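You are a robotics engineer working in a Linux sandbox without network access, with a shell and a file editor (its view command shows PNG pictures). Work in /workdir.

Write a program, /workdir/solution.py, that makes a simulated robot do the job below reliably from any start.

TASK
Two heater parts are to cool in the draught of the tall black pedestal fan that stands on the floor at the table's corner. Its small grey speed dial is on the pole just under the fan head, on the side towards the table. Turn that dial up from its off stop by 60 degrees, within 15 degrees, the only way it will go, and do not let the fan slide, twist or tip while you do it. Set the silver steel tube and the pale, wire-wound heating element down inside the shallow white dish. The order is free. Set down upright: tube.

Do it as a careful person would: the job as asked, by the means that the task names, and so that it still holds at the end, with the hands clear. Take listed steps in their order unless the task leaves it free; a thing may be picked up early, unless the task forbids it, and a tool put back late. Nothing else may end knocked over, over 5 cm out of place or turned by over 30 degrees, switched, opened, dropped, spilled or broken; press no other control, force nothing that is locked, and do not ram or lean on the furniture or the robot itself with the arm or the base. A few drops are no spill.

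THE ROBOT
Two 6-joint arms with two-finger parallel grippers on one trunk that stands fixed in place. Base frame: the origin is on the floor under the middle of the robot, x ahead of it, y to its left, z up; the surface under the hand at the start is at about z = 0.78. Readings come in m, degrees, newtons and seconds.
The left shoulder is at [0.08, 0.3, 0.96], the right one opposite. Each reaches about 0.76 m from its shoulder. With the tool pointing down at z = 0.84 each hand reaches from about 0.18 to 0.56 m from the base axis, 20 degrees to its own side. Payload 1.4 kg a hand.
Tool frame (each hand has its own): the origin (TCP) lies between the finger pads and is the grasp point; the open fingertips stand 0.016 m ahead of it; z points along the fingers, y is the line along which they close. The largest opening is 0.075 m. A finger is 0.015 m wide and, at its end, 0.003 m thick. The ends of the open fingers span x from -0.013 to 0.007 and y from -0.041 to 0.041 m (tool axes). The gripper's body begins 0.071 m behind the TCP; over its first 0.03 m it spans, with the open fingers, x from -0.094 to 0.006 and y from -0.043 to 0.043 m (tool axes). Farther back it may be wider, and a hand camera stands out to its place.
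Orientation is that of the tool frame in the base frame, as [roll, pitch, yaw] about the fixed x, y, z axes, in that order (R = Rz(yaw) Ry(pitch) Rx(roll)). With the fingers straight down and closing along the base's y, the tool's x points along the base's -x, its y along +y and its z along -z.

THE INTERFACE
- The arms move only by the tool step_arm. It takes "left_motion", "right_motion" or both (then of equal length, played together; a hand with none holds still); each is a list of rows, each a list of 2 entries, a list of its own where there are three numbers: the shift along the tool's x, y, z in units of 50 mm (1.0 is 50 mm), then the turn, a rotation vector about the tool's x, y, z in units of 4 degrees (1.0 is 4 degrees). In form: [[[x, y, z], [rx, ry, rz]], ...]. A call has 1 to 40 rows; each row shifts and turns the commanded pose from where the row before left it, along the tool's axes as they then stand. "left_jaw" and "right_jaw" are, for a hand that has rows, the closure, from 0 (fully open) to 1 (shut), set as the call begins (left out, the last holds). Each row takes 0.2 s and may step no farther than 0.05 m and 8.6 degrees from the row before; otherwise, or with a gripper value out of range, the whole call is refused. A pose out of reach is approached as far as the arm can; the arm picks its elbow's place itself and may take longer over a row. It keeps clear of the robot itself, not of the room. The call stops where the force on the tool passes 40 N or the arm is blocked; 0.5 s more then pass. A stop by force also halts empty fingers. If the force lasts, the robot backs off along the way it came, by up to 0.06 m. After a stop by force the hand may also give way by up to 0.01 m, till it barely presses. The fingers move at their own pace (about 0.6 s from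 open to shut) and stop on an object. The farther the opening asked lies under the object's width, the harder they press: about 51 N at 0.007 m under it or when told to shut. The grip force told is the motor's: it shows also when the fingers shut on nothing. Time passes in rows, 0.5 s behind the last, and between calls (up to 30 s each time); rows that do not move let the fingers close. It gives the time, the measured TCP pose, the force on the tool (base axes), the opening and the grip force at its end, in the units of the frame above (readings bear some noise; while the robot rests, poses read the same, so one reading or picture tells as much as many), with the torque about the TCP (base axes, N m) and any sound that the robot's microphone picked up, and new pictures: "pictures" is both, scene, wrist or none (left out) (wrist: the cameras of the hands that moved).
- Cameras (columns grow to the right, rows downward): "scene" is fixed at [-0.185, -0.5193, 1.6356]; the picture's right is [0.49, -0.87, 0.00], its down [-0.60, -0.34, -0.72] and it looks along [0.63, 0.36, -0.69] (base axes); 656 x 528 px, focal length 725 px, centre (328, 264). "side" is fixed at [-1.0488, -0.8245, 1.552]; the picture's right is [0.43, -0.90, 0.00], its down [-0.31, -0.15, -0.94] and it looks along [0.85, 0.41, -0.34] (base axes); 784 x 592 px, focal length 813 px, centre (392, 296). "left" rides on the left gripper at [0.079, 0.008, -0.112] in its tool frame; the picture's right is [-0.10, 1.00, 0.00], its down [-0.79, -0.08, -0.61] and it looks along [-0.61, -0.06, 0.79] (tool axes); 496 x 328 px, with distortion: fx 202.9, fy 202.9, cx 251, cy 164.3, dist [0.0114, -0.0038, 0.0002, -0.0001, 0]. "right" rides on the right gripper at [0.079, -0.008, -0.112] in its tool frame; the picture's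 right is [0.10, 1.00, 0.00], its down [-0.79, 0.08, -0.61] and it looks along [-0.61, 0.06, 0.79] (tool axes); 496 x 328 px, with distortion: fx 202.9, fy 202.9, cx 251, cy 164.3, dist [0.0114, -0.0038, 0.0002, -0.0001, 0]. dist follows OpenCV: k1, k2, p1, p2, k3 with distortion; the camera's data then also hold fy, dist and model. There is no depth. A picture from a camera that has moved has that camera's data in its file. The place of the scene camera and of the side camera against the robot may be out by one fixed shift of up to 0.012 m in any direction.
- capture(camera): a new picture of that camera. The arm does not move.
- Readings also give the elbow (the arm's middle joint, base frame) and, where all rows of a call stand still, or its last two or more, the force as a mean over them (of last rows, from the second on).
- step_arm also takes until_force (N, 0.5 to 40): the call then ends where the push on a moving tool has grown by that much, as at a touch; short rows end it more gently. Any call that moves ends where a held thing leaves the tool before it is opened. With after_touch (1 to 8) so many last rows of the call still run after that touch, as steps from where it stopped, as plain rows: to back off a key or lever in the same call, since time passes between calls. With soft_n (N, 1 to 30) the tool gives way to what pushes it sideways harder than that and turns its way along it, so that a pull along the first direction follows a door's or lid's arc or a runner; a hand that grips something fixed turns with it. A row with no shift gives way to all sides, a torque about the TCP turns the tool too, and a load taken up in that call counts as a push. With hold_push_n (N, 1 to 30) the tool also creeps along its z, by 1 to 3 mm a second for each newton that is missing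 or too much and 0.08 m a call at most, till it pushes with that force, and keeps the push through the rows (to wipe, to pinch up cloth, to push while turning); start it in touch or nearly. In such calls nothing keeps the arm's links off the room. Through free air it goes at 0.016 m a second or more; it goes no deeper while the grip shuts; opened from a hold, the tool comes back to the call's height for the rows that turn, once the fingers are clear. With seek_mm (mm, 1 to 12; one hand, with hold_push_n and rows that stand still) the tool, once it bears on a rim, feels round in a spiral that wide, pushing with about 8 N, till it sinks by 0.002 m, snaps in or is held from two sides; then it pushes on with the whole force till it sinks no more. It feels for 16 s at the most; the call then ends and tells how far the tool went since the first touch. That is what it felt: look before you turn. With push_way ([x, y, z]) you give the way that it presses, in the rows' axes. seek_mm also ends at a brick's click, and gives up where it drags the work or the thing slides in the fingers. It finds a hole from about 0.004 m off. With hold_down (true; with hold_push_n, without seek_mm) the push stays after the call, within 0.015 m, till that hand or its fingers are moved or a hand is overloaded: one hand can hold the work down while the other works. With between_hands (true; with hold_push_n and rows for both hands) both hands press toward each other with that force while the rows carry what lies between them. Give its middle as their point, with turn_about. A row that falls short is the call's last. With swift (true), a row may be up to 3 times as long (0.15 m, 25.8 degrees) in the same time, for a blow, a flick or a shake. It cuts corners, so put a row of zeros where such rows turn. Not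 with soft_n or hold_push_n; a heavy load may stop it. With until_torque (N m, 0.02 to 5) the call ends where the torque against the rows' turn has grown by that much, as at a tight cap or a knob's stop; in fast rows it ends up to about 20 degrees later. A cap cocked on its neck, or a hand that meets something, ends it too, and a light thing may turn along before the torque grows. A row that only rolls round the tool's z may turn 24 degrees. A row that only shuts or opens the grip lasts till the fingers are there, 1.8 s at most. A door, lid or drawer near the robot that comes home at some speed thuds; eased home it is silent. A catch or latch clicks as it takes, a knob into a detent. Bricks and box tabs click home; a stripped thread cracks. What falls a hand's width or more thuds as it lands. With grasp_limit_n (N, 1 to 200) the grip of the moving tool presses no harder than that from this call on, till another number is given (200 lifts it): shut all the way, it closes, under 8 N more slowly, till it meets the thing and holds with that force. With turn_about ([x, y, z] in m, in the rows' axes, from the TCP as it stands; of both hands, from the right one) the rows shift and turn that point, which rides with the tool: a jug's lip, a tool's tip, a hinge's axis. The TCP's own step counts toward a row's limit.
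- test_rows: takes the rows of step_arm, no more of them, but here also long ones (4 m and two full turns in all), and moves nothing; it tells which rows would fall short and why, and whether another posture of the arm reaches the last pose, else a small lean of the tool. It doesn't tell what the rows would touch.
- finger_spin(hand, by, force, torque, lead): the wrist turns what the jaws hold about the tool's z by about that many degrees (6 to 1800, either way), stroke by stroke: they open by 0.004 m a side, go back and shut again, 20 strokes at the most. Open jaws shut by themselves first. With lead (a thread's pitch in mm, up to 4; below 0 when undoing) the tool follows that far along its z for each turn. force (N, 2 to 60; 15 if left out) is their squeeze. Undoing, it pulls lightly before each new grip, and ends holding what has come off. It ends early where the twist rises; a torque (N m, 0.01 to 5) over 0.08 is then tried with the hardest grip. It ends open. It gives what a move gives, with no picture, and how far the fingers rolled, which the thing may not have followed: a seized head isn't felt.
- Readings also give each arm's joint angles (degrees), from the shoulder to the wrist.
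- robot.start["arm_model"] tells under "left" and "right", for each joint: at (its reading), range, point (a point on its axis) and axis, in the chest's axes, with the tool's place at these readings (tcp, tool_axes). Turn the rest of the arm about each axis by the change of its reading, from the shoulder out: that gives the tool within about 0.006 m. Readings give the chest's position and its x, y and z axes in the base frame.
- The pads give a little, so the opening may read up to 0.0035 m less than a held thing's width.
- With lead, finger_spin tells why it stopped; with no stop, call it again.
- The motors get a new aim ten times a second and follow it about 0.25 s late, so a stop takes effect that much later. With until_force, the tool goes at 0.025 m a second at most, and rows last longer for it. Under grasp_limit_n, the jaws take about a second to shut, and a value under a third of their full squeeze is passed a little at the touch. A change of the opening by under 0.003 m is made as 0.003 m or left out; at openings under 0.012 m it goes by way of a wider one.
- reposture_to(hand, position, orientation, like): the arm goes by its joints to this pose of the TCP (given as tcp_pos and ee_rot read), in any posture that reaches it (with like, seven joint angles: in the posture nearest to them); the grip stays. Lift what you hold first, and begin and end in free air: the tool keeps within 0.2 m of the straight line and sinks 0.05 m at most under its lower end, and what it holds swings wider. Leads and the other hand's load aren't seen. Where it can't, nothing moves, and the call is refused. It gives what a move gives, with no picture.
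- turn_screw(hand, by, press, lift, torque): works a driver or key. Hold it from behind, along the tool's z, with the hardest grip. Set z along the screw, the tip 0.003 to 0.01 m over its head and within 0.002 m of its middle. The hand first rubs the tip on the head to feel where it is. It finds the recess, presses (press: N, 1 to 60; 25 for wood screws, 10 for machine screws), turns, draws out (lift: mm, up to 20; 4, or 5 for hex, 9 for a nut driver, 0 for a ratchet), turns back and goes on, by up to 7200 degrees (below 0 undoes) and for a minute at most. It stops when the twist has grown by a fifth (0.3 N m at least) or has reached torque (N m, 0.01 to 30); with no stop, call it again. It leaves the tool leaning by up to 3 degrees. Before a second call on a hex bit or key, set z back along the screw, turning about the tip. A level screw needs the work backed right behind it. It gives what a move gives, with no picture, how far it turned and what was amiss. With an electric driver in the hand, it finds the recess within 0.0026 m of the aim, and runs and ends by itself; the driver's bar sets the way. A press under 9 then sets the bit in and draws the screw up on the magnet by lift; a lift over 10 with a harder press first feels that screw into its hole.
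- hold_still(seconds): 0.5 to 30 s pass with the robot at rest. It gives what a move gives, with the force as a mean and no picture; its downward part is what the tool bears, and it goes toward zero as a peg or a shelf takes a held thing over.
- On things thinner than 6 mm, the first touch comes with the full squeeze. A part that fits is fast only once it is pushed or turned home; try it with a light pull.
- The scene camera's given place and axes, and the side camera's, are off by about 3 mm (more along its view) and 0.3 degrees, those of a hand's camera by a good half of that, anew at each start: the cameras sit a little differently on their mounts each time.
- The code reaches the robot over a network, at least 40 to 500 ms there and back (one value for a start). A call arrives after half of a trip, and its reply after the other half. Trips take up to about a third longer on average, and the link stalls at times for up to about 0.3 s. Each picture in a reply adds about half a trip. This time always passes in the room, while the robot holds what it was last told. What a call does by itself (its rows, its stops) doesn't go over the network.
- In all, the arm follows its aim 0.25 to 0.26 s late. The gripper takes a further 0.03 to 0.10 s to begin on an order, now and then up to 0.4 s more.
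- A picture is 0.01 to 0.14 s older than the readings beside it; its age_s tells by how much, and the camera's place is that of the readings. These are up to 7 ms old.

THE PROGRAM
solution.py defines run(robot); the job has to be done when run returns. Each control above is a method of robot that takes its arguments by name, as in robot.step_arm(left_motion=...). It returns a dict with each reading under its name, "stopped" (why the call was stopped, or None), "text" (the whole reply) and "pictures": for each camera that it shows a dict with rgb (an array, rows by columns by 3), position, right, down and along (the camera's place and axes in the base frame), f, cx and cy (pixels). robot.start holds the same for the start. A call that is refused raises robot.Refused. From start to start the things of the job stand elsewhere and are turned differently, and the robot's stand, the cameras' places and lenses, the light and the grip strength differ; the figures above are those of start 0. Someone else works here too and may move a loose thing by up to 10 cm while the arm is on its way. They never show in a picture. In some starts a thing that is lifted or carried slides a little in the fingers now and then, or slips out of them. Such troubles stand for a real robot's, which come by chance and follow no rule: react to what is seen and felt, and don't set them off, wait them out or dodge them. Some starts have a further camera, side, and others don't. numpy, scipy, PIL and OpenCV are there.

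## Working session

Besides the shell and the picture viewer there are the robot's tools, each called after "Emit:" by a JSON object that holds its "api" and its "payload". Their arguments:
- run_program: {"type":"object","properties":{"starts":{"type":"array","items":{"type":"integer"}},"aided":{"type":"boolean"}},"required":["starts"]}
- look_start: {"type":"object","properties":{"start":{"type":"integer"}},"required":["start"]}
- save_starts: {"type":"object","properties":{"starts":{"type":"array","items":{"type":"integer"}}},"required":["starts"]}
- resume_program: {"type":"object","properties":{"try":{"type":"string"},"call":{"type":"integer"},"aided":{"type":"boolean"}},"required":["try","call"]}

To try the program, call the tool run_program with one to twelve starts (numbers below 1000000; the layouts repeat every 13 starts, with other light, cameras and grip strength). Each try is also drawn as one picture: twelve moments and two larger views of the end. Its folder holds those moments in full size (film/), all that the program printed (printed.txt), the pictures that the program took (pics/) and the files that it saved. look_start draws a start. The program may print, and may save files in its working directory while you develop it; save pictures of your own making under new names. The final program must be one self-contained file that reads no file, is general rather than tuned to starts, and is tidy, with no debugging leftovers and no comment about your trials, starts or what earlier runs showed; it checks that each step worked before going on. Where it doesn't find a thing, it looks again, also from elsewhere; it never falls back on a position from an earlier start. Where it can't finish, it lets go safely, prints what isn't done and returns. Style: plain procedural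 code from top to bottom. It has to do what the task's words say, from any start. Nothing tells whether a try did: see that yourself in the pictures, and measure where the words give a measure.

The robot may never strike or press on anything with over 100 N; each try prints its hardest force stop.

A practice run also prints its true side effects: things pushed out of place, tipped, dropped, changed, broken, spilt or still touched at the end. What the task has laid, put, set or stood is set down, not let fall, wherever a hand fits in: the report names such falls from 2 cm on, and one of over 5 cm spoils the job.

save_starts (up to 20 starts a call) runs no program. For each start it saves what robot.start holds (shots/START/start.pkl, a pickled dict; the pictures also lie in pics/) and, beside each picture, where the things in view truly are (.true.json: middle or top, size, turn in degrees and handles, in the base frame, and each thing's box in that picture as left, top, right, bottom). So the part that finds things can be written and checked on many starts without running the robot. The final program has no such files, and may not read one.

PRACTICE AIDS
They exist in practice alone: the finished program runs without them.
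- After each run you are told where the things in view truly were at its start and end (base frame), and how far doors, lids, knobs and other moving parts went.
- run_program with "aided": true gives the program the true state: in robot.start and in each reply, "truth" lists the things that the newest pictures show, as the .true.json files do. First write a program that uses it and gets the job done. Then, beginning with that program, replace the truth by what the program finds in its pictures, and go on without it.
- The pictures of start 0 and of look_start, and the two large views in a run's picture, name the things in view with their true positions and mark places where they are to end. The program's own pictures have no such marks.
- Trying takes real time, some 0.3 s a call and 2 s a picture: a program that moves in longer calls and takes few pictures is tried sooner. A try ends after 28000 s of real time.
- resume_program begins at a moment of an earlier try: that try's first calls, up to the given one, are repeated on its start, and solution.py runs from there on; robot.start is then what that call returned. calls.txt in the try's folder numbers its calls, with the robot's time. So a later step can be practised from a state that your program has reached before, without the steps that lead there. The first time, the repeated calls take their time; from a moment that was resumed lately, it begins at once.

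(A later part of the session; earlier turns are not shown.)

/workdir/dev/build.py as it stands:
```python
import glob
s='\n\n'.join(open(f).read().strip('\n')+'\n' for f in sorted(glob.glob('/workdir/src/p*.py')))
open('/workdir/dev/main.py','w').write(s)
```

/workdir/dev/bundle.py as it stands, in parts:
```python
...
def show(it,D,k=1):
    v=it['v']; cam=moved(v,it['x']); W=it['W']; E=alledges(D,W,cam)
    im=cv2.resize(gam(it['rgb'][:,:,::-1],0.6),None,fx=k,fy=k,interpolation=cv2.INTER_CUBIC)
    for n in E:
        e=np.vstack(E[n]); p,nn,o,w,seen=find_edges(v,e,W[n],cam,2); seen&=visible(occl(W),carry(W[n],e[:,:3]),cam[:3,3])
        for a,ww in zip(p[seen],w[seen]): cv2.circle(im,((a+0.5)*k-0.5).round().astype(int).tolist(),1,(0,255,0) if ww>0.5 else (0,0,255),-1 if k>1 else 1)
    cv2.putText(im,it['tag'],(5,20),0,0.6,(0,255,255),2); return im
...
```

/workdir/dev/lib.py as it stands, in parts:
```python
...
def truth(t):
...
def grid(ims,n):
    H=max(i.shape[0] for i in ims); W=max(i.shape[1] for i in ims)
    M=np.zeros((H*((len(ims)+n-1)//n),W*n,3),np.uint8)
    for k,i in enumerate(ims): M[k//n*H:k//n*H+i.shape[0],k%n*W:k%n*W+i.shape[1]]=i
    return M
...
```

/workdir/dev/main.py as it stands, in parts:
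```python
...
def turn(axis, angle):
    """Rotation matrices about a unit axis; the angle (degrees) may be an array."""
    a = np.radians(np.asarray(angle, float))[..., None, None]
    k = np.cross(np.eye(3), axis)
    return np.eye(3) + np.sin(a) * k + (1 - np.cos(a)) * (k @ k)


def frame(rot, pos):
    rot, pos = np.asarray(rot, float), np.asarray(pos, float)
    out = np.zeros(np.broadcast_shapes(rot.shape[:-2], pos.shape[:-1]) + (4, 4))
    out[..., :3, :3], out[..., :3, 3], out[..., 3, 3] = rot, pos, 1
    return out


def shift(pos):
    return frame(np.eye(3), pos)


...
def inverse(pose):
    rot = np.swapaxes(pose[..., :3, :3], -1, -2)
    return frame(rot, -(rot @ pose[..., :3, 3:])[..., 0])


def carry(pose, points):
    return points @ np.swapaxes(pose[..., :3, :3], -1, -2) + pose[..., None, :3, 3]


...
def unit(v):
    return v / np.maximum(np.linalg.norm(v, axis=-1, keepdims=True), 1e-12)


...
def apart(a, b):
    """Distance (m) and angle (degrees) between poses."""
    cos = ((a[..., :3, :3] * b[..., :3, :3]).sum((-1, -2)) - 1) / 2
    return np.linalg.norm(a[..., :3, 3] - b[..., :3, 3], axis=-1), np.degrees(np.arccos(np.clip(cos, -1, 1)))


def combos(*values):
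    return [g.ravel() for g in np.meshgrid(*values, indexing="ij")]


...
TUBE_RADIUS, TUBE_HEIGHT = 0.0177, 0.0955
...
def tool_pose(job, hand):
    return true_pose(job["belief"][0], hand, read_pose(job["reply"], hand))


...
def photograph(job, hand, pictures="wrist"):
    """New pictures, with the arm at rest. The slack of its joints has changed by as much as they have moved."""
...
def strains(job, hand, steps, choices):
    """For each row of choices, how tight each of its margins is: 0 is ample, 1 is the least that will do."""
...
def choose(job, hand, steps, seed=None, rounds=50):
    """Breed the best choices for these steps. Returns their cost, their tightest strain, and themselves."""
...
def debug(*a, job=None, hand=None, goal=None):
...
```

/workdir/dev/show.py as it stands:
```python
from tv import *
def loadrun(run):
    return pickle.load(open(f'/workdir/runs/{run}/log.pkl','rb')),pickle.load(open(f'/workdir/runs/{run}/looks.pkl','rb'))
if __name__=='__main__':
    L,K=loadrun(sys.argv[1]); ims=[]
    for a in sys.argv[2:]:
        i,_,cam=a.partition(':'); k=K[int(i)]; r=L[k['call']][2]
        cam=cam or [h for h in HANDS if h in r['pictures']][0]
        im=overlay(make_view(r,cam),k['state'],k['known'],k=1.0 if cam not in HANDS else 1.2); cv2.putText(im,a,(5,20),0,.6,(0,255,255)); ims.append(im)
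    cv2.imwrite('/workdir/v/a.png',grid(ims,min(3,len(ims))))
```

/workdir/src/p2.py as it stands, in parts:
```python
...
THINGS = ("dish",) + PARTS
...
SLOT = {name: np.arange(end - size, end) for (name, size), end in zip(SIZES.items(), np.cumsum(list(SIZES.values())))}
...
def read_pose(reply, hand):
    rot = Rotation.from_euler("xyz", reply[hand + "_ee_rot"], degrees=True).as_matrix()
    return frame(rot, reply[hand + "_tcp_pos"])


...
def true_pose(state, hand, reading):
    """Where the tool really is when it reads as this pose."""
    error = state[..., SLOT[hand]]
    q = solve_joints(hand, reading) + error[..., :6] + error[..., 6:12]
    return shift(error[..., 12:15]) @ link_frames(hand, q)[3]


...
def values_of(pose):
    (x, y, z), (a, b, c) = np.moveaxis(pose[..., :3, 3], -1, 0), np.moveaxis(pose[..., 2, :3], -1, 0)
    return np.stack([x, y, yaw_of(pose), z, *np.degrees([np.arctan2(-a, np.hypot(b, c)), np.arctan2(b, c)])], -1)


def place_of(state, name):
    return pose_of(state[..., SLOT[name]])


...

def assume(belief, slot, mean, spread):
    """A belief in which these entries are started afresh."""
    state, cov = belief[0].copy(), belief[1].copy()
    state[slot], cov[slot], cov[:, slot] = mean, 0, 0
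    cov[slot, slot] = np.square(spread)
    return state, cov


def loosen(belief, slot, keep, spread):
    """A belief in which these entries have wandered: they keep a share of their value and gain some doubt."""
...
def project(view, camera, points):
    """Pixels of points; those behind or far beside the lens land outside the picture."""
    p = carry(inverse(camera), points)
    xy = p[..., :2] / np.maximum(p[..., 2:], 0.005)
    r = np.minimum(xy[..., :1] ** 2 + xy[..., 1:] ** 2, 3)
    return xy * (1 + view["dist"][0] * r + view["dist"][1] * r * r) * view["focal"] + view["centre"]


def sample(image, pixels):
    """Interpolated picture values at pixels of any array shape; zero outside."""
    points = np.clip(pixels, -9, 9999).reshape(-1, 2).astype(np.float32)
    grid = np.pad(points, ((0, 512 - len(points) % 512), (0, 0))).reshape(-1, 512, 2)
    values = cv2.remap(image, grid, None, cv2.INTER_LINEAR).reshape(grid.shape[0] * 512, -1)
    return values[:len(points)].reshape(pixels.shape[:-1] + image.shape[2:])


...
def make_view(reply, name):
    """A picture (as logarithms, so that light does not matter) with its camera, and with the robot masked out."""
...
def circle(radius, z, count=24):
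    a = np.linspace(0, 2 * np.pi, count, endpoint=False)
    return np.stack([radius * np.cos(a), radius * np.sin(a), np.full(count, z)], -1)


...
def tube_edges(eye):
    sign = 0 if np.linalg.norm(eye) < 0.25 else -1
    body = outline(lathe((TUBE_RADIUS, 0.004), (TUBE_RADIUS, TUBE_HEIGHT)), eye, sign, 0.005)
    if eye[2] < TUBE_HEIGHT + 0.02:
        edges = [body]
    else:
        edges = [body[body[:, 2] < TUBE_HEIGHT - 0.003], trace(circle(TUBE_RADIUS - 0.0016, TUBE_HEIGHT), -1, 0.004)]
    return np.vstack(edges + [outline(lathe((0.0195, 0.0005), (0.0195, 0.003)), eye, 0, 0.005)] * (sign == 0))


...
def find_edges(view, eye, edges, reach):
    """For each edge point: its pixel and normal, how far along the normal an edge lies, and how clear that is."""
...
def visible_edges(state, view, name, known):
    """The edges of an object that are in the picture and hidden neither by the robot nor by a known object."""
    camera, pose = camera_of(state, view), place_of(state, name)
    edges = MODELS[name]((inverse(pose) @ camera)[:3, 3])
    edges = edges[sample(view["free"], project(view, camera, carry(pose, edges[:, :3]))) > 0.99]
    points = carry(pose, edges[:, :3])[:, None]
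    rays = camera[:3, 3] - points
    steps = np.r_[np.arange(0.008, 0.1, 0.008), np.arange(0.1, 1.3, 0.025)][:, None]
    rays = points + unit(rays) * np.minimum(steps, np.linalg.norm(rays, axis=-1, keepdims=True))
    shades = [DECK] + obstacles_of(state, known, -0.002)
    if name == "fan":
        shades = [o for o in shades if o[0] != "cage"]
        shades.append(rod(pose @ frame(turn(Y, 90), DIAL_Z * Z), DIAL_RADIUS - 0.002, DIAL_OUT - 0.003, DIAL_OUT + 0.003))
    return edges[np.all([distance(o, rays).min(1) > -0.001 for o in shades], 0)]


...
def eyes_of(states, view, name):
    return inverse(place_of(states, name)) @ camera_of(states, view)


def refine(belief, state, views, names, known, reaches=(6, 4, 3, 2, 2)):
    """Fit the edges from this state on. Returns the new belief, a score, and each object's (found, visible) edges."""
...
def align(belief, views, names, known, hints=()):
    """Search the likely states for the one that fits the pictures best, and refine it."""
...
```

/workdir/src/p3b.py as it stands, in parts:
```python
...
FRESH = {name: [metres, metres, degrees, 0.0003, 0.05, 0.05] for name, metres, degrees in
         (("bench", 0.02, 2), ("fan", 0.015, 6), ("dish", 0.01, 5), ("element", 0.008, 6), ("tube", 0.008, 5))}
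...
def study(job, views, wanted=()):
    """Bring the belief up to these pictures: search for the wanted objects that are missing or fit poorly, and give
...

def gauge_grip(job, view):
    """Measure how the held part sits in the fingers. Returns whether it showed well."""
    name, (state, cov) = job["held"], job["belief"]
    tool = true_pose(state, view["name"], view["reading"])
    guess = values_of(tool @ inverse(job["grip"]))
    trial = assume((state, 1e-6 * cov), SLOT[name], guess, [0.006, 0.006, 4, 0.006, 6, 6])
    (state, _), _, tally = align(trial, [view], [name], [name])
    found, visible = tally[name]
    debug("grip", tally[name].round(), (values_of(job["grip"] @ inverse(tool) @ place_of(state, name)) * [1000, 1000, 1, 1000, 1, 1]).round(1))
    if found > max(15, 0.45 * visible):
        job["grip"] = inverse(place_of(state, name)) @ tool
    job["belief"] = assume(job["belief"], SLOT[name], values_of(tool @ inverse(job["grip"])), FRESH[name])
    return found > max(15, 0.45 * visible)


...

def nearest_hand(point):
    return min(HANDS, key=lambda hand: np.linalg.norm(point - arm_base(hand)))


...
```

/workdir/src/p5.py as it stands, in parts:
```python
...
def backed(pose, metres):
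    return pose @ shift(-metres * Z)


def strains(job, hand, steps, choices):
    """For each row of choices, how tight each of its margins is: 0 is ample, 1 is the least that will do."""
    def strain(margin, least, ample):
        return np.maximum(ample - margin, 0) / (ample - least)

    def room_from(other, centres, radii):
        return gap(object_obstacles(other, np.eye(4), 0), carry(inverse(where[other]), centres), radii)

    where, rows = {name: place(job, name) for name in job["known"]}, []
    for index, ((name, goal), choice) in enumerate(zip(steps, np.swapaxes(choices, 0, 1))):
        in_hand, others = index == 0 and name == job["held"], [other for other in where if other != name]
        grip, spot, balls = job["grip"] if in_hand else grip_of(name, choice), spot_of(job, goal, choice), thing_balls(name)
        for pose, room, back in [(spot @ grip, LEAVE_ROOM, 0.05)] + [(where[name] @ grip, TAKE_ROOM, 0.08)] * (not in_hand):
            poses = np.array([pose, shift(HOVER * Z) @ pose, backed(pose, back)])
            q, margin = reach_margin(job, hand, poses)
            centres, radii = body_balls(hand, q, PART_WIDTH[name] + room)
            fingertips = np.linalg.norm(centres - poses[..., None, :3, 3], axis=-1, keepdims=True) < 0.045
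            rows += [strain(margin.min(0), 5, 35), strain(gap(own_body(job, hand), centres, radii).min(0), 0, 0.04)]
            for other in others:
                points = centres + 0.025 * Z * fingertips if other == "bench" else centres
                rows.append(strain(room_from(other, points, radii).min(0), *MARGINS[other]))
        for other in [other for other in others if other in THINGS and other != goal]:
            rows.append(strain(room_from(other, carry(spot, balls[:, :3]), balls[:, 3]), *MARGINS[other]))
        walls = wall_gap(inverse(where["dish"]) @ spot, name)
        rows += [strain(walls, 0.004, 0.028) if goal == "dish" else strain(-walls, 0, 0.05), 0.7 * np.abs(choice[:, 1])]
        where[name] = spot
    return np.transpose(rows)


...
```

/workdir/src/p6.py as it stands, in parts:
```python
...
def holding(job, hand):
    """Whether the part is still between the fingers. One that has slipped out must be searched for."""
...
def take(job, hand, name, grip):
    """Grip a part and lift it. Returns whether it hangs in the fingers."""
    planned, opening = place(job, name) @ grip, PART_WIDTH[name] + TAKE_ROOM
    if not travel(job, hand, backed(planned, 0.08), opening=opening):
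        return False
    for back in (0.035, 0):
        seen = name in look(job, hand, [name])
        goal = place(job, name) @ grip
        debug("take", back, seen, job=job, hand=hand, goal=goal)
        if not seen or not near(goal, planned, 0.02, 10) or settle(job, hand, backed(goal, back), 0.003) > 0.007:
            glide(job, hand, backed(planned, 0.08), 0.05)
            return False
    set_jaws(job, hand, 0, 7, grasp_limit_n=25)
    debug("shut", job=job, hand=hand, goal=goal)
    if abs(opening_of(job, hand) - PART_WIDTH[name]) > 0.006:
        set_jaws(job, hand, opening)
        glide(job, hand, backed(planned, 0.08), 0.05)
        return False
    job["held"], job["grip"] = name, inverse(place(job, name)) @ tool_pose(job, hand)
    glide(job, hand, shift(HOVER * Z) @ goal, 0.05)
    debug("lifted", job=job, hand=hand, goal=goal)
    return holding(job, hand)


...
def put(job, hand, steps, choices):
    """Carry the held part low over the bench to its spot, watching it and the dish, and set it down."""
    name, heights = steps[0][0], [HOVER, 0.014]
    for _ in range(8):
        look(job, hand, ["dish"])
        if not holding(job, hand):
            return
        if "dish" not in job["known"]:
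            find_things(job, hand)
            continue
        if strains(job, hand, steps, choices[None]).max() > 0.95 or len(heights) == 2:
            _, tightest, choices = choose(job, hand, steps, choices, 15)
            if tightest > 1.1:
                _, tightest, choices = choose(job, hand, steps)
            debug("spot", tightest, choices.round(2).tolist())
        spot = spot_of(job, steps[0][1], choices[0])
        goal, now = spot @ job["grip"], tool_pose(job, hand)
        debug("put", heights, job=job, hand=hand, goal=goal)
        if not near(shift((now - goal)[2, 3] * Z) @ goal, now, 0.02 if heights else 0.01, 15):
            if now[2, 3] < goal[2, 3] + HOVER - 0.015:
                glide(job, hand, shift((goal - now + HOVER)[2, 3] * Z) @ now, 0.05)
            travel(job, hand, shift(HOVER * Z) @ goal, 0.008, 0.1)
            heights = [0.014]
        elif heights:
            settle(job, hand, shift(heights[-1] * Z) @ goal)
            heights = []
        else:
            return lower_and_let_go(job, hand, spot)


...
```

```bash
cd /workdir/runs; grep -A32 -m2 "^shut" 010_start0/debug.txt | grep -vE "^(tally|find|plan)" | tail -22 | cut -c1-170; grep -B4 -A3 "False" 010_start6/debug.txt | cut -c1-200; cd ../dev; python - <<'E'
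from show import *
L,K=loadrun('010_start0')
for i,(n,k,r) in enumerate(L):
    T=truth(r.get('truth',[]))
    if 'tube' in T and 24<i<46: print(i,r['t'],{a:b for a,b in T['tube'].items() if a in('centre','size','yaw','tilt')},r['right_tcp_pos'],r['right_ee_rot'],r['right_width'])
print(T.get('tube'))
E
```

```text
put [0.048, 0.014] t 126.3 None F [-0.9, 0.6, -2.8] w 0.0377 24.9  off [-216.4   28.6   42.9] 43.4
grip [37. 47.] [ 1.1 -0.3 -0.   6.3  2.3  1.6]
LOOK 12 call 33 t 132.1 seen ['be', 'di', 'el']  di [0, -2, 0] el [-1, -2, 0] tu [1, 2, 6]
put [0.014] t 132.1 None F [-4.9, 2.6, -1.3] w 0.0377 25.3  off [ 0.2  5.1 56.8] 3.3
grip [43. 65.] [-0.  -1.9 -0.1 -2.9  9.8  3.5]
LOOK 13 call 36 t 137.6 seen ['be', 'di', 'el']  di [0, -1, 0] el [0, -1, 0] tu [4, 12, 3]
put [] t 137.6 None F [-3.2, 0.3, -0.1] w 0.0377 25.5  off [ 1.6 10.2 12.7] 10.3
grip [43. 66.] [ 0.6  0.9 -0.  -1.6  0.1  0.2]
LOOK 14 call 39 t 142.9 seen ['be', 'di', 'el']  di [0, -2, 0] el [0, -2, 0] tu [2, 9, 4]
put [0.014] t 142.9 None F [-4.3, 3.4, -0.2] w 0.0377 25.0  off [ 0.7  0.2 49.9] 0.5
grip [42. 62.] [-0.6 -0.6  0.1 -1.5  0.6 -0.3]
LOOK 15 call 41 t 146.8 seen ['be', 'di', 'el']  di [0, -2, 0] el [-1, -2, 0] tu [3, 10, 3]
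put [] t 146.8 None F [-1.5, 1.6, 0.2] w 0.0377 24.7  off [ 1.6 -0.2 12.1] 1.2
down t 149.2 None F [-3.0, 1.5, 3.2] w 0.0374 25.3  off [ 2.2 -0.3  8.1] 1.0
down t 150.8 None F [2.9, -1.8, 5.0] w 0.0374 25.1  off [2.5 0.6 7.4] 1.2
open t 152.6 None F [0.9, -0.5, 1.2] w 0.0554 0.0  off [-1.7  0.2 -5. ] 0.9
LOOK 16 call 48 t 160.5 seen ['be', 'fa', 'di', 'el', 'tu']  di [0, -2, 0] el [0, -2, 0] tu [0, -2, 0]
fan [51. 59.] [  0.601   0.149 -60.555   0.     -0.003  -0.019] [-1.1  0.1  0.7  1.2 -4.1  2.1 -0.1  0.3  0.4  0.3  0.1 -0.4]
fan [63. 98.] [  0.601   0.149 -60.553   0.      0.001  -0.019] [-1.1  0.1  0.7  1.3 -4.1  2.1  0.   0.2  0.2  0.3 -0.1 -0.2]
fan [59. 89.] [  0.601   0.149 -60.555   0.      0.002  -0.018] [-1.1  0.1  0.6  1.3 -4.1  2.1  0.2  0.1  0.2  0.3 -0.2 -0.2]
fan [38. 75.] [  0.601   0.149 -60.557   0.      0.001  -0.017] [-1.1  0.1  0.7  1.3 -4.1  2.   0.1  0.1  0.1  0.6 -0.3 -0.3]
shut t 193.8 None F [-7.0, -4.9, 3.7] w 0.0276 30.0  off [-0.2  1.  -0.3] 0.1
tally {'bench': [36.0, 47.0], 'fan': [22.0, 24.0], 'dish': [46.0, 97.0], 'element': [23.0, 106.0], 'tube': [61.0, 81.0]}
find element [ 0.406 -0.83  40.098  0.784 -0.005 -0.016] 16 [37. 69.] [10, 7, 8, 16]
tally {'bench': [40.0, 49.0], 'fan': [25.0, 28.0], 'dish': [49.0, 98.0], 'tube': [53.0, 81.0]}
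LOOK 3 call 6 t 70.2 seen ['be', 'fa', 'di', 'tu']  di [4, 2, 0] tu [5, 3, 1]
take 0.035 False t 70.2 None F [0.7, -3.7, -0.2] w 0.056 0.0  off [-36.9 -13.3  65.4] 1.4
tally {'bench': [60.0, 83.0], 'fan': [76.0, 113.0], 'dish': [132.0, 174.0], 'tube': [57.0, 71.0]}
find element [ 0.096 -0.65  17.258  0.78  -0.008 -0.008] 30 [64. 91.] [11, 10, 30, 5]
tally {'bench': [61.0, 85.0], 'fan': [78.0, 117.0], 'dish': [131.0, 174.0], 'tube': [57.0, 71.0], 'element': [65.0, 87.0]}
25 111.6 {'centre': [0.292, -0.361, 0.827], 'size': [0.039, 0.037, 0.095], 'yaw': 96.0, 'tilt': 0} [0.2855, -0.3763, 0.9185] [-177.9, -4.9, 109.2] 0.0636
26 115.3 {'centre': [0.292, -0.361, 0.827], 'size': [0.039, 0.037, 0.095], 'yaw': 96.0, 'tilt': 0} [0.2834, -0.3709, 0.8777] [-178.4, -4.6, 109.4] 0.0636
27 116.2 {'centre': [0.292, -0.361, 0.827], 'size': [0.039, 0.037, 0.095], 'yaw': 96.0, 'tilt': 0} [0.2833, -0.3709, 0.8777] [-178.4, -4.6, 109.4] 0.0636
28 119.7 {'centre': [0.292, -0.361, 0.827], 'size': [0.039, 0.037, 0.095], 'yaw': 96.0, 'tilt': 0} [0.2846, -0.3642, 0.8412] [-178.5, -5.0, 109.1] 0.0636
29 123.1 {'centre': [0.292, -0.361, 0.828], 'size': [0.039, 0.037, 0.095], 'yaw': 96.0, 'tilt': 0} [0.2839, -0.3636, 0.8404] [-178.4, -5.1, 108.9] 0.0377
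30 125.3 {'centre': [0.29, -0.361, 0.873], 'size': [0.039, 0.037, 0.095], 'yaw': 97.0, 'tilt': 1} [0.2818, -0.3644, 0.8872] [-177.4, -5.6, 108.8] 0.0377
31 126.3 {'centre': [0.29, -0.361, 0.873], 'size': [0.039, 0.037, 0.095], 'yaw': 97.0, 'tilt': 1} [0.2819, -0.3644, 0.8872] [-177.5, -5.6, 108.8] 0.0377
32 131.2 {'centre': [0.505, -0.389, 0.881], 'size': [0.039, 0.037, 0.095], 'yaw': 53.0, 'tilt': 2} [0.5011, -0.3871, 0.8949] [177.9, -3.6, 65.4] 0.0377
33 132.1 {'centre': [0.505, -0.389, 0.881], 'size': [0.039, 0.037, 0.095], 'yaw': 53.0, 'tilt': 2} [0.5014, -0.3877, 0.8951] [177.9, -3.6, 65.3] 0.0377
34 135.2 {'centre': [0.506, -0.395, 0.838], 'size': [0.039, 0.037, 0.095], 'yaw': 53.0, 'tilt': 2} [0.501, -0.3952, 0.8519] [177.3, -6.8, 65.5] 0.0377
35 136.7 {'centre': [0.504, -0.394, 0.838], 'size': [0.039, 0.037, 0.095], 'yaw': 53.0, 'tilt': 2} [0.4998, -0.392, 0.8511] [178.0, -6.9, 65.6] 0.0377
36 137.6 {'centre': [0.504, -0.394, 0.838], 'size': [0.039, 0.037, 0.095], 'yaw': 53.0, 'tilt': 2} [0.4998, -0.392, 0.8511] [178.0, -6.9, 65.6] 0.0377
37 140.3 {'centre': [0.504, -0.393, 0.869], 'size': [0.039, 0.037, 0.095], 'yaw': 53.0, 'tilt': 3} [0.4997, -0.3912, 0.8832] [178.7, -7.1, 65.5] 0.0377
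38 141.9 {'centre': [0.504, -0.401, 0.876], 'size': [0.039, 0.037, 0.095], 'yaw': 53.0, 'tilt': 12} [0.4971, -0.4025, 0.8871] [-179.2, -16.4, 65.7] 0.0377
39 142.9 {'centre': [0.504, -0.401, 0.876], 'size': [0.039, 0.037, 0.095], 'yaw': 53.0, 'tilt': 12} [0.4972, -0.4029, 0.8871] [-179.2, -16.4, 65.7] 0.0377
40 145.8 {'centre': [0.505, -0.402, 0.84], 'size': [0.039, 0.037, 0.095], 'yaw': 54.0, 'tilt': 12} [0.4982, -0.4029, 0.8502] [-179.2, -16.6, 66.1] 0.0377
41 146.8 {'centre': [0.505, -0.402, 0.84], 'size': [0.039, 0.037, 0.095], 'yaw': 54.0, 'tilt': 12} [0.4981, -0.4036, 0.8505] [-179.2, -16.6, 66.0] 0.0377
42 149.2 {'centre': [0.505, -0.402, 0.835], 'size': [0.039, 0.037, 0.095], 'yaw': 53.0, 'tilt': 13} [0.4986, -0.4035, 0.8443] [-179.0, -17.7, 65.8] 0.0374
43 150.8 {'centre': [0.505, -0.402, 0.835], 'size': [0.039, 0.037, 0.095], 'yaw': 53.0, 'tilt': 14} [0.4989, -0.4025, 0.8435] [-178.9, -18.1, 65.5] 0.0374
44 152.6 {'centre': [0.507, -0.389, 0.832], 'size': [0.039, 0.037, 0.095], 'yaw': 54.0, 'tilt': 2} [0.4945, -0.403, 0.8311] [-177.2, -17.3, 65.0] 0.0554
45 155.3 {'centre': [0.508, -0.39, 0.831], 'size': [0.039, 0.037, 0.095], 'yaw': 52.0, 'tilt': 0} [0.4859, -0.4213, 0.8822] [-176.4, -16.9, 65.0] 0.0554
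{'name': 'sample heater tube', 'centre': [0.508, -0.39, 0.831], 'size': [0.039, 0.037, 0.095], 'yaw': 52.0, 'tilt': 0, 'foot_top_z': [0.784, 0.879]}
```

```bash
cd /workdir/dev; cat > z3.py <<'E'
from show import *
ims=[]
for a in sys.argv[1:]:
    run,i=a.split(':'); L,K=loadrun(run); k=K[int(i)]; r=L[k['call']][2]; v=make_view(r,'right'); z=3; box=(170,0,330,240); name=k['held']
    im=r['pictures']['right']['rgb'][box[1]:box[3],box[0]:box[2],::-1]
    im=cv2.resize(gam(im,.7),None,fx=z,fy=z,interpolation=cv2.INTER_CUBIC)
    st=k['before']['belief'][0]; e=visible_edges(st,v,name,[name]); p,nn,o,w=find_edges(v,eyes_of(st,v,name),e,2)
    for pp,ww in zip(p,w*np.exp(-(o/1.5)**2)): cv2.circle(im,((pp-box[:2]+.5)*z-.5).round().astype(int).tolist(),2,(0,255,0) if ww>.4 else (0,0,255),-1)
    ims.append(im)
cv2.imwrite('/workdir/v/a.png',grid(ims,4))
E
python z3.py 010_start0:11 010_start0:12 010_start0:13 010_start0:15
```

```text
(no output)
```

View /workdir/v/a.png

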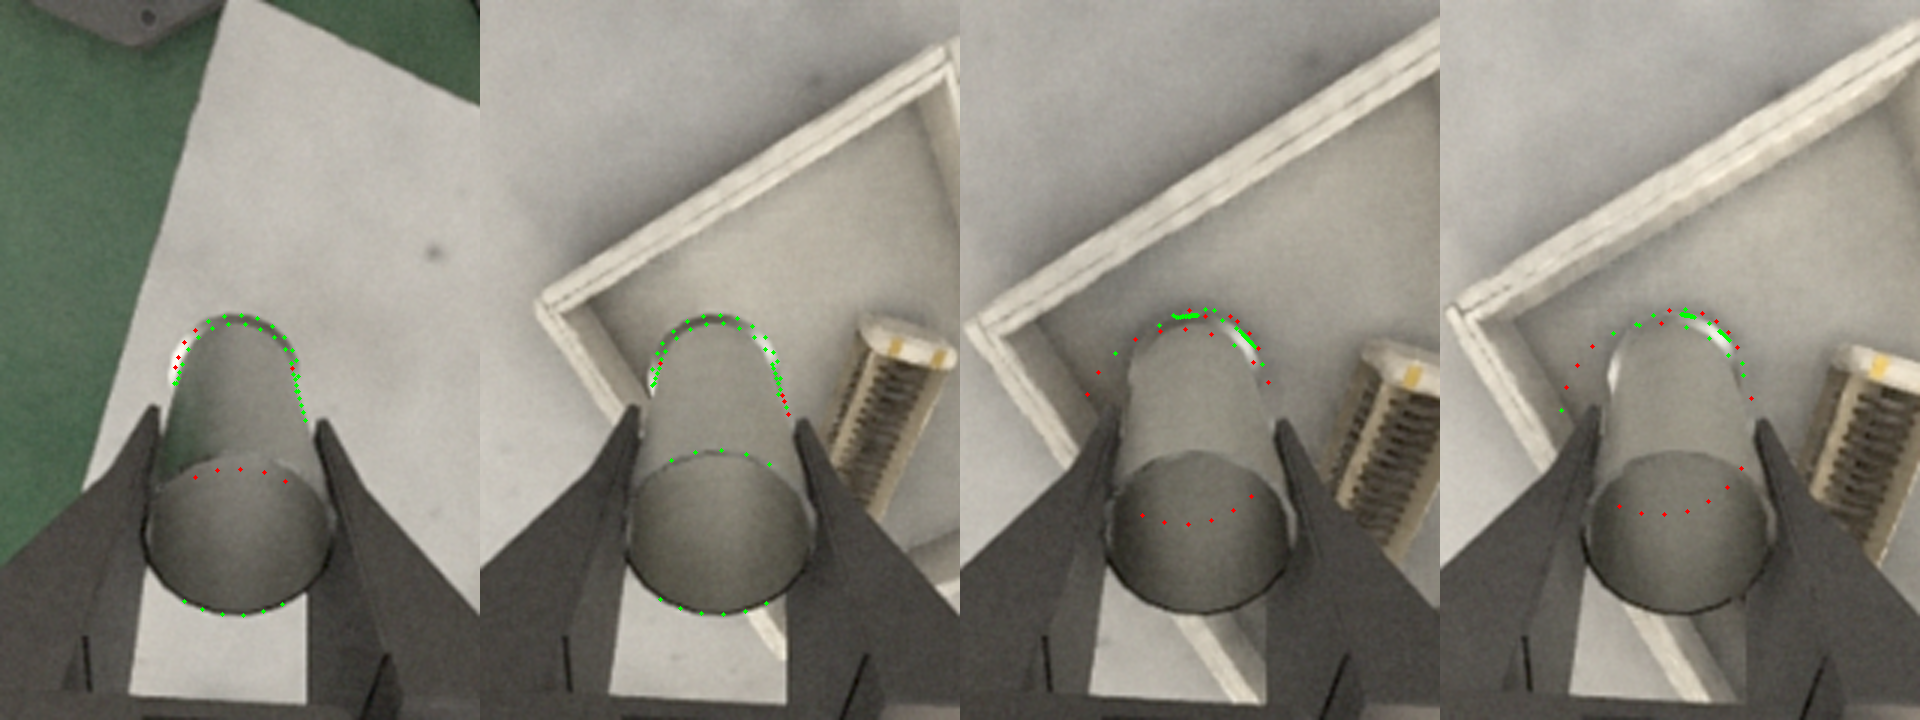

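```bash
cd /workdir; python - <<'E'
p=open('src/p2.py').read()
p=p.replace("circle(TUBE_RADIUS - 0.0016, TUBE_HEIGHT)","circle(TUBE_RADIUS - 0.0009, TUBE_HEIGHT)")
p=p.replace('''    edges = edges[sample(view["free"], project(view, camera, carry(pose, edges[:, :3]))) > 0.99]
''','''    pixels = project(view, camera, carry(pose, edges[:, :3]))
    spaced = np.unique(np.c_[pixels // 2, edges[:, 6]], axis=0, return_index=True)[1]
    edges = edges[spaced][sample(view["free"], pixels[spaced]) > 0.99]
''')
p=p.replace('''def assume(belief, slot, mean, spread):
    """A belief in which these entries are started afresh."""
    state, cov = belief[0].copy(), belief[1].copy()
    state[slot], cov[slot], cov[:, slot] = mean, 0, 0
    cov[slot, slot] = np.square(spread)
''','''def assume(belief, slot, mean, spread, modes=None):
    """A belief in which these entries are started afresh; each row of modes is a way they may vary together."""
    state, cov = belief[0].copy(), belief[1].copy()
    state[slot], cov[slot], cov[:, slot] = mean, 0, 0
    cov[np.ix_(slot, slot)] = np.diag(np.square(spread)) + (0 if modes is None else modes.T @ modes)
''')
open('src/p2.py','w').write(p)
p=open('src/p3b.py').read()
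a=p.index('def gauge_grip'); b=p.index('def nearest_hand')
p=p[:a]+'''def gauge_grip(job, hand, views):
    """See whether the held part has slid or swivelled between the fingers, and bring its place up to date."""
    name, tool, (state, cov) = job["held"], tool_pose(job, hand), job["belief"]
    slides = np.array([np.eye(4), shift(0.008 * X), shift(0.008 * Z), frame(turn(Y, 8), 0 * Z)])
    places = values_of(tool @ slides @ inverse(job["grip"]))
    modes, fits = (places[1:] - places[0] + 180) % 360 - 180, []
    for share in (0.1, 1):
        trial = assume((state, 1e-6 * cov), SLOT[name], places[0], [0.0008, 0.0008, 0.7, 0.0008, 0.5, 0.5], share * modes)
        for camera in ("scene", "side"):
            trial = loosen(trial, SLOT[camera][3:], 1, 0.003)
        fits.append(align(trial, views, [name], job["known"]))
    (_, stayed, _), (slid_belief, slid, tally) = fits
    found, visible = tally[name]
    debug("grip", round(stayed), round(slid), fits[0][2][name].round(), tally[name].round(), (values_of(inverse(tool) @ place_of(slid_belief[0], name) @ job["grip"]) * [1000, 1000, 1, 1000, 1, 1]).round(1))
    if slid > stayed + 4 + 0.15 * found and found > 0.5 * visible:
        job["grip"] = inverse(place_of(slid_belief[0], name)) @ tool
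    job["belief"] = assume(job["belief"], SLOT[name], values_of(tool @ inverse(job["grip"])), FRESH[name])


def look(job, hand, wanted=(), pictures="wrist"):
    """Take pictures and study them. Returns the names of the objects that show well."""
    views = photograph(job, hand, pictures)
    for name in THINGS:
        job["belief"] = loosen(job["belief"], SLOT[name][:3], 1, [0.001, 0.001, 0.5])
    if holding(job, hand):
        gauge_grip(job, hand, views)
    return study(job, views, wanted)


'''+p[b:]
open('src/p3b.py','w').write(p)
p=open('src/p6.py').read()
p=p.replace('''        look(job, hand, ["dish"])
        if not holding(job, hand):
''','''        look(job, hand, ["dish"], "both")
        if job["held"] is None:
''')
open('src/p6.py','w').write(p)
E
cd dev; python build.py; cat > g5.py <<'E'
# replay in-hand looks with the true grip, and with false grips (simulated slides)
from show import *
D=[]; main.debug=lambda *a,**k: D.append(a)
for run in sys.argv[1:]:
    L,K=loadrun(run); first=None
    for i,k in enumerate(K):
        if not k['held']: first=None; continue
        r=L[k['call']][2]; job=dict(k['before']); job['reply']=r; name=k['held']
        if first is None:
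            c=max(j for j in range(k['call']) if L[j][1].get('grasp_limit_n')); st=K[i-1]['state']
            first=inverse(place_of(st,name))@true_pose(st,'right',read_pose(L[c][2],'right'))
        views=[make_view(r,c) for c in r['pictures']]; out=''
        for sl in (np.eye(4),shift([.006,0,-.006]),frame(turn(Y,-10),0*Z),frame(turn(Y,8),[-.004,0,.008])):
            j=dict(job); j['grip']=first@sl; gauge_grip(j,'right',views); d=D[-1]
            e=inverse(first)@j['grip']; out+=' | %d>%d %3.0fmm %2.0fd'%(d[1],d[2],apart(np.eye(4),e)[0]*1000,apart(np.eye(4),e)[1])
        print(run[4:],i,name[:2],'tilt %2.0f'%np.degrees(np.arccos(-first[2,2])),out,flush=True)
E
export OMP_NUM_THREADS=1 OPENBLAS_NUM_THREADS=1; (python g5.py 010_start0 010_start6 > /tmp/o1 2>&1 &  python g5.py 010_start1 009_start9 > /tmp/o2 2>&1; wait); cat /tmp/o1 /tmp/o2
```

```text
start0 5 el tilt  3  | 28>30   0mm  0d | 13>31   4mm  1d | 21>28   0mm 10d | 12>25   2mm  4d
start0 6 el tilt  3  | 20>22   0mm  0d | 15>22   8mm  0d | 14>21   0mm 10d | 12>18   9mm  8d
start0 7 el tilt  3  | 28>34   0mm  0d | 19>34   4mm  1d | 21>32   0mm 10d | 10>31   4mm  1d
start0 11 tu tilt  9  | 23>24   0mm  0d | 10>22   3mm  2d | -3>17   3mm  3d | 6>20   2mm  1d
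start0 12 tu tilt  9  | 17>20   0mm  0d | 7>17   5mm  1d | -1>18   5mm  1d | 2>19   5mm  1d
start0 13 tu tilt  9  | 13>16   0mm  0d | 4>14   4mm  1d | 2>11   6mm  2d | 1>15   5mm  1d
start0 14 tu tilt  9  | 14>16   0mm  0d | 8>14   8mm  0d | -1>14   5mm  2d | 3>12   4mm  3d
start0 15 tu tilt  9  | 13>18   0mm  0d | 7>12   8mm  0d | 2>16   4mm  2d | 4>13   3mm  3d
start6 8 el tilt 32  | 7>7   0mm  0d | 2>9   8mm  0d | 3>4   0mm 10d | -8>3   7mm  6d
start6 9 el tilt 32  | 6>6   0mm  0d | 3>9   8mm  0d | 2>8   0mm 10d | -11>6   5mm  2d
start6 10 el tilt 32  | 7>8   0mm  0d | 5>15  13mm  2d | 3>4   0mm 10d | -8>-1   9mm  8d
start6 14 tu tilt 32  | 24>25   0mm  0d | 21>20   8mm  0d | 12>14   0mm 10d | 14>22   9mm  8d
start6 15 tu tilt 32  | 23>25   0mm  0d | 16>19   8mm  0d | 11>25   2mm  2d | 10>22   1mm  2d
start6 16 tu tilt 32  | 24>26   0mm  0d | 17>25   8mm  0d | 14>16   0mm 10d | 12>23   9mm  8d
start1 5 el tilt  0  | 31>33   0mm  0d | 10>33   2mm  1d | 19>32   2mm  1d | 9>31   2mm  1d
start1 6 el tilt  0  | 25>27   0mm  0d | 6>26   2mm  1d | 20>24   0mm 10d | 9>24   2mm  1d
start1 7 el tilt  0  | 31>33   0mm  0d | 10>32   2mm  1d | 25>31   0mm 10d | 15>29   2mm  1d
start1 11 el tilt 49  | 10>10   0mm  0d | 7>10   8mm  0d | 2>6   0mm 10d | 5>5   9mm  8d
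start1 12 el tilt 49  | 7>9   0mm  0d | 3>10   5mm  1d | 0>9   7mm 18d | 8>11   9mm  8d
start1 13 el tilt 49  | 5>8   0mm  0d | 9>6   8mm  0d | 2>5   0mm 10d | 5>8   9mm  8d
start1 17 tu tilt 63  | 23>25   0mm  0d | 6>7   8mm  0d | 6>22   3mm  4d | 12>19   9mm  8d
start1 18 tu tilt 63  | 22>23   0mm  0d | 11>12   8mm  0d | 7>11   0mm 10d | 11>20   9mm  8d
start1 19 tu tilt 63  | 21>22   0mm  0d | 13>13   8mm  0d | 8>10   0mm 10d | 8>19   1mm  2d
start9 6 el tilt 23  | 22>23   0mm  0d | 21>24   8mm  0d | 15>22   0mm 10d | 0>19   6mm  2d
start9 7 el tilt 23  | 18>24   0mm  0d | 20>25   8mm  0d | 8>23   7mm  0d | 0>20   7mm  0d
start9 8 el tilt 23  | 26>29   0mm  0d | 24>24   8mm  0d | 13>14   0mm 10d | 8>6   9mm  8d
start9 21 tu tilt 39  | 17>17   0mm  0d | 7>16   2mm  2d | 7>17   2mm  2d | 12>17   9mm  8d
start9 22 tu tilt 39  | 13>14   0mm  0d | 4>13   8mm  0d | 8>13   0mm 10d | 12>14   9mm  8d
start9 23 tu tilt 39  | 13>14   0mm  0d | 4>5   8mm  0d | 5>12   0mm 10d | 11>14   9mm  8d
```

```bash
cd /workdir/dev; cat > c3.py <<'E'
from show import *
def labels(job,steps):
    L=[]
    for i,(n,g) in enumerate(steps):
        others=[o for o in job['known'] if o!=n]
        for st in ['put']+['take']*(not(i==0 and n==job['held'])):
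            L+=[f'{i}{n[:2]}.{st}.{x}' for x in ['reach','body']+others]
        L+=[f'{i}{n[:2]}.apart.{o}' for o in others if o in THINGS and o!=g]+[f'{i}wall',f'{i}along']
    return L
def job_at(run,i):
    L,K=loadrun(run); k=K[i]; job=dict(k['before']); job['reply']=L[k['call']][2]; job['belief']=(k['state'],job['belief'][1]); job['known']=k['known']
    class R: start=L[0][2]
    job['robot']=R; return job
if __name__=='__main__':
    job=job_at('010_start5',3); print(job['belief'][0][SLOT['right']][:15])
    for steps in ([('element','bench'),('element','dish'),('tube','dish')],[('element','bench'),('tube','dish'),('element','dish')],[('element','bench'),('element','dish')]):
        for rounds in (50,150):
            c,w,ch=choose(job,'right',steps,rounds=rounds); S=strains(job,'right',steps,ch[None])[0]
            print('cost %.2f'%c,(ch*[70,30,180,70,50,180]).round().astype(int).tolist(),' '.join('%s %.2f'%(l,v) for l,v in zip(labels(job,steps),S) if v>.6),flush=True)
E
python c3.py
```

```text
[-0.342 -0.142 -0.024 -2.316 -0.136  2.081  0.045  0.118  0.092  0.187 -0.119  0.069 -0.011 -0.     0.001]
cost 3.29 [[26, 24, -26, -69, 46, -8], [52, -19, -89, -27, -1, -72], [66, 6, -145, 40, 16, 77]] 0el.take.bench 1.07 0el.take.dish 0.63 1el.put.reach 0.65 1el.put.bench 0.71 1el.put.dish 0.62 1wall 0.66
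cost 2.97 [[39, -3, -10, -70, 44, -42], [52, -22, -70, -34, 0, -83], [64, 5, -148, 31, 23, 97]] 0el.take.bench 1.18 1el.put.bench 0.69 1el.put.dish 0.65
cost 4.62 [[27, 24, 81, -70, 41, -26], [70, 20, -143, -51, -30, 61], [55, -24, -54, 3, 1, -73]] 0el.take.bench 1.13 0el.take.dish 0.62 2el.put.bench 0.92 2el.put.dish 0.82 2wall 0.65
cost 3.18 [[39, -4, 45, -70, 25, -41], [64, -1, -151, 46, 26, 88], [51, -23, -32, -33, 0, -79]] 0el.take.bench 1.19 2el.put.bench 0.64 2el.put.dish 0.69 2wall 0.62
cost 2.85 [[39, -4, -51, -70, 36, -22], [52, -21, -83, -29, 0, -72]] 0el.take.bench 1.17 1el.put.reach 0.62 1el.put.bench 0.64 1el.put.dish 0.67 1wall 0.62
cost 2.82 [[38, -4, -8, -66, 44, -37], [52, -21, 76, -31, 0, -75]] 0el.take.bench 1.17 1el.put.bench 0.70 1el.put.dish 0.67 1wall 0.62
```

```bash
cd /workdir; python - <<'E'
p=open('src/p3b.py').read()
p=p.replace('''        fits.append(align(trial, views, [name], job["known"]))
''','''        starts = np.repeat(trial[0][None], len(grid), 0)
        starts[:, SLOT[name]] += grid @ modes
        fits.append(max((refine(trial, start, views, [name], job["known"]) for start in starts), key=lambda fit: fit[1]))
''')
p=p.replace("for share in (0.1, 1):","for share, grid in ((0.1, np.zeros((1, 3))), (1, np.transpose(combos(*[[-1.1, 0, 1.1]] * 3)))):")
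p=p.replace("slid > stayed + 4 + 0.15 * found","slid > stayed + 3 + 0.1 * found")
open('src/p3b.py','w').write(p)
p=open('src/p5.py').read()
p=p.replace('''    return pose @ shift(-metres * Z)
''','''    """The tool drawn back from a pose, between straight up and along its fingers."""
    return shift(metres * unit(Z - pose[..., :3, 2])) @ pose
''')
p=p.replace("TAKE_ROOM, 0.08)]","TAKE_ROOM, 0.07)]")
open('src/p5.py','w').write(p)
p=open('src/p6.py').read()
p=p.replace("backed(planned, 0.08)","backed(planned, 0.07)")
open('src/p6.py','w').write(p)
E
cd dev; python build.py; export OMP_NUM_THREADS=1 OPENBLAS_NUM_THREADS=1; (python g5.py 010_start0 010_start6 > /tmp/o1 2>&1 &  python g5.py 010_start1 009_start9 > /tmp/o2 2>&1; wait); cat /tmp/o1 /tmp/o2; python c3.py
```

```text
start0 5 el tilt  3  | 27>30   0mm  0d | 11>26   3mm  5d | 14>29   1mm  1d | 12>30   3mm  3d
start0 6 el tilt  3  | 20>27   0mm  0d | 15>22   8mm  0d | 14>26   3mm  0d | 12>26   2mm  5d
start0 7 el tilt  3  | 28>33   0mm  0d | 13>26   1mm  2d | 15>32   4mm  1d | 8>29   2mm  1d
start0 11 tu tilt  9  | 20>22   0mm  0d | 10>22   2mm  2d | -3>22   2mm  2d | 5>15   3mm  0d
start0 12 tu tilt  9  | 16>20   0mm  0d | 7>17   5mm  1d | -1>17   5mm  1d | 2>16   6mm  1d
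start0 13 tu tilt  9  | 13>16   0mm  0d | 4>14   8mm  4d | 2>14   3mm  1d | 0>10   7mm  1d
start0 14 tu tilt  9  | 14>16   0mm  0d | 8>16   6mm  0d | -3>14   5mm  2d | 3>14   7mm  0d
start0 15 tu tilt  9  | 13>18   0mm  0d | 7>16   6mm  6d | 2>15   4mm  2d | 4>16   7mm  0d
start6 8 el tilt 32  | 7>7   0mm  0d | 2>9   8mm  0d | 3>5   0mm 10d | -8>4   9mm  8d
start6 9 el tilt 32  | 6>10   0mm  0d | 3>10  21mm  2d | 2>10   6mm  3d | -11>7   9mm  8d
start6 10 el tilt 32  | 7>10   0mm  0d | 4>15  13mm  2d | 3>12  15mm  1d | -8>9   9mm  8d
start6 14 tu tilt 32  | 24>24   0mm  0d | 21>23   8mm  0d | 12>24   1mm  1d | 14>18   9mm  8d
start6 15 tu tilt 32  | 22>23   0mm  0d | 14>22   2mm  2d | 11>24   2mm  2d | 10>18  10mm  2d
start6 16 tu tilt 32  | 21>24   0mm  0d | 17>25   2mm  2d | 13>25   2mm  2d | 12>19   9mm  8d
start1 5 el tilt  0  | 31>32   0mm  0d | 10>32   2mm  1d | 18>32   2mm  1d | 9>27   4mm  3d
start1 6 el tilt  0  | 25>26   0mm  0d | 6>25   2mm  2d | 20>26   0mm 10d | 9>24   2mm  2d
start1 7 el tilt  0  | 30>32   0mm  0d | 10>31   2mm  1d | 25>31   0mm 10d | 12>30   4mm  3d
start1 11 el tilt 49  | 10>10   0mm  0d | 7>10   8mm  0d | 2>9   8mm 18d | 5>11   4mm 14d
start1 12 el tilt 49  | 7>11   0mm  0d | 3>13   8mm 10d | 0>10   7mm 19d | 8>10   9mm  8d
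start1 13 el tilt 49  | 5>10   0mm  0d | 9>12   8mm  0d | 2>6   0mm 10d | 5>9   9mm  8d
start1 17 tu tilt 63  | 23>25   0mm  0d | 6>21   2mm  0d | 6>22   3mm  4d | 12>16   9mm  8d
start1 18 tu tilt 63  | 22>23   0mm  0d | 11>16   8mm  0d | 7>15   1mm  2d | 11>15   9mm  8d
start1 19 tu tilt 63  | 20>22   0mm  0d | 13>21   2mm  1d | 8>13   0mm 10d | 5>14   6mm 12d
start9 6 el tilt 23  | 22>23   0mm  0d | 18>21   8mm  0d | 14>23   1mm  1d | 0>21   1mm  1d
start9 7 el tilt 23  | 18>20   0mm  0d | 18>22   8mm  0d | 8>18   2mm  2d | 0>16   4mm  0d
start9 8 el tilt 23  | 25>29   0mm  0d | 22>27   8mm  0d | 13>29   2mm  2d | 2>24   1mm  1d
start9 21 tu tilt 39  | 17>18   0mm  0d | 7>16   1mm  0d | 7>17   2mm  2d | 12>15   9mm  8d
start9 22 tu tilt 39  | 13>14   0mm  0d | 4>13   1mm  2d | 8>13   0mm 10d | 12>13   9mm  8d
start9 23 tu tilt 39  | 13>14   0mm  0d | 3>12   1mm  0d | 5>13   1mm  2d | 10>13   9mm  8d
[-0.342 -0.142 -0.024 -2.316 -0.136  2.081  0.045  0.118  0.092  0.187 -0.119  0.069 -0.011 -0.     0.001]
cost 2.11 [[26, 15, 84, -59, 49, -25], [51, -25, -20, -33, 0, -80], [65, 21, -150, 37, 19, 88]] 0el.take.bench 0.81 1el.put.bench 0.61 1el.put.dish 0.70 1wall 0.61
cost 1.99 [[25, 16, 6, -64, 43, -26], [51, -24, -86, -33, 0, -79], [64, 6, -156, 34, 19, 96]] 0el.take.bench 0.78 1el.put.bench 0.61 1el.put.dish 0.69 1wall 0.61
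cost 2.22 [[24, 13, 14, -68, 50, -26], [65, 10, -153, 44, 26, 91], [51, -25, -6, -36, 1, -81]] 0el.take.bench 0.80 2el.put.bench 0.62 2el.put.dish 0.74 2wall 0.63
cost 2.15 [[27, 18, -85, -70, 48, -36], [66, 8, -150, 46, 25, 81], [51, -24, -33, -32, 0, -75]] 0el.take.bench 0.78 2el.put.bench 0.62 2el.put.dish 0.75 2wall 0.63
cost 1.90 [[26, 17, 73, -57, 31, -3], [52, -20, 14, -33, 1, -82]] 0el.take.bench 0.78 1el.put.bench 0.73 1el.put.dish 0.62 1wall 0.62
cost 1.87 [[26, 17, 51, -68, 29, -33], [52, -19, 58, -30, 0, -74]] 0el.take.bench 0.78 1el.put.bench 0.72 1el.put.dish 0.65 1wall 0.62
```

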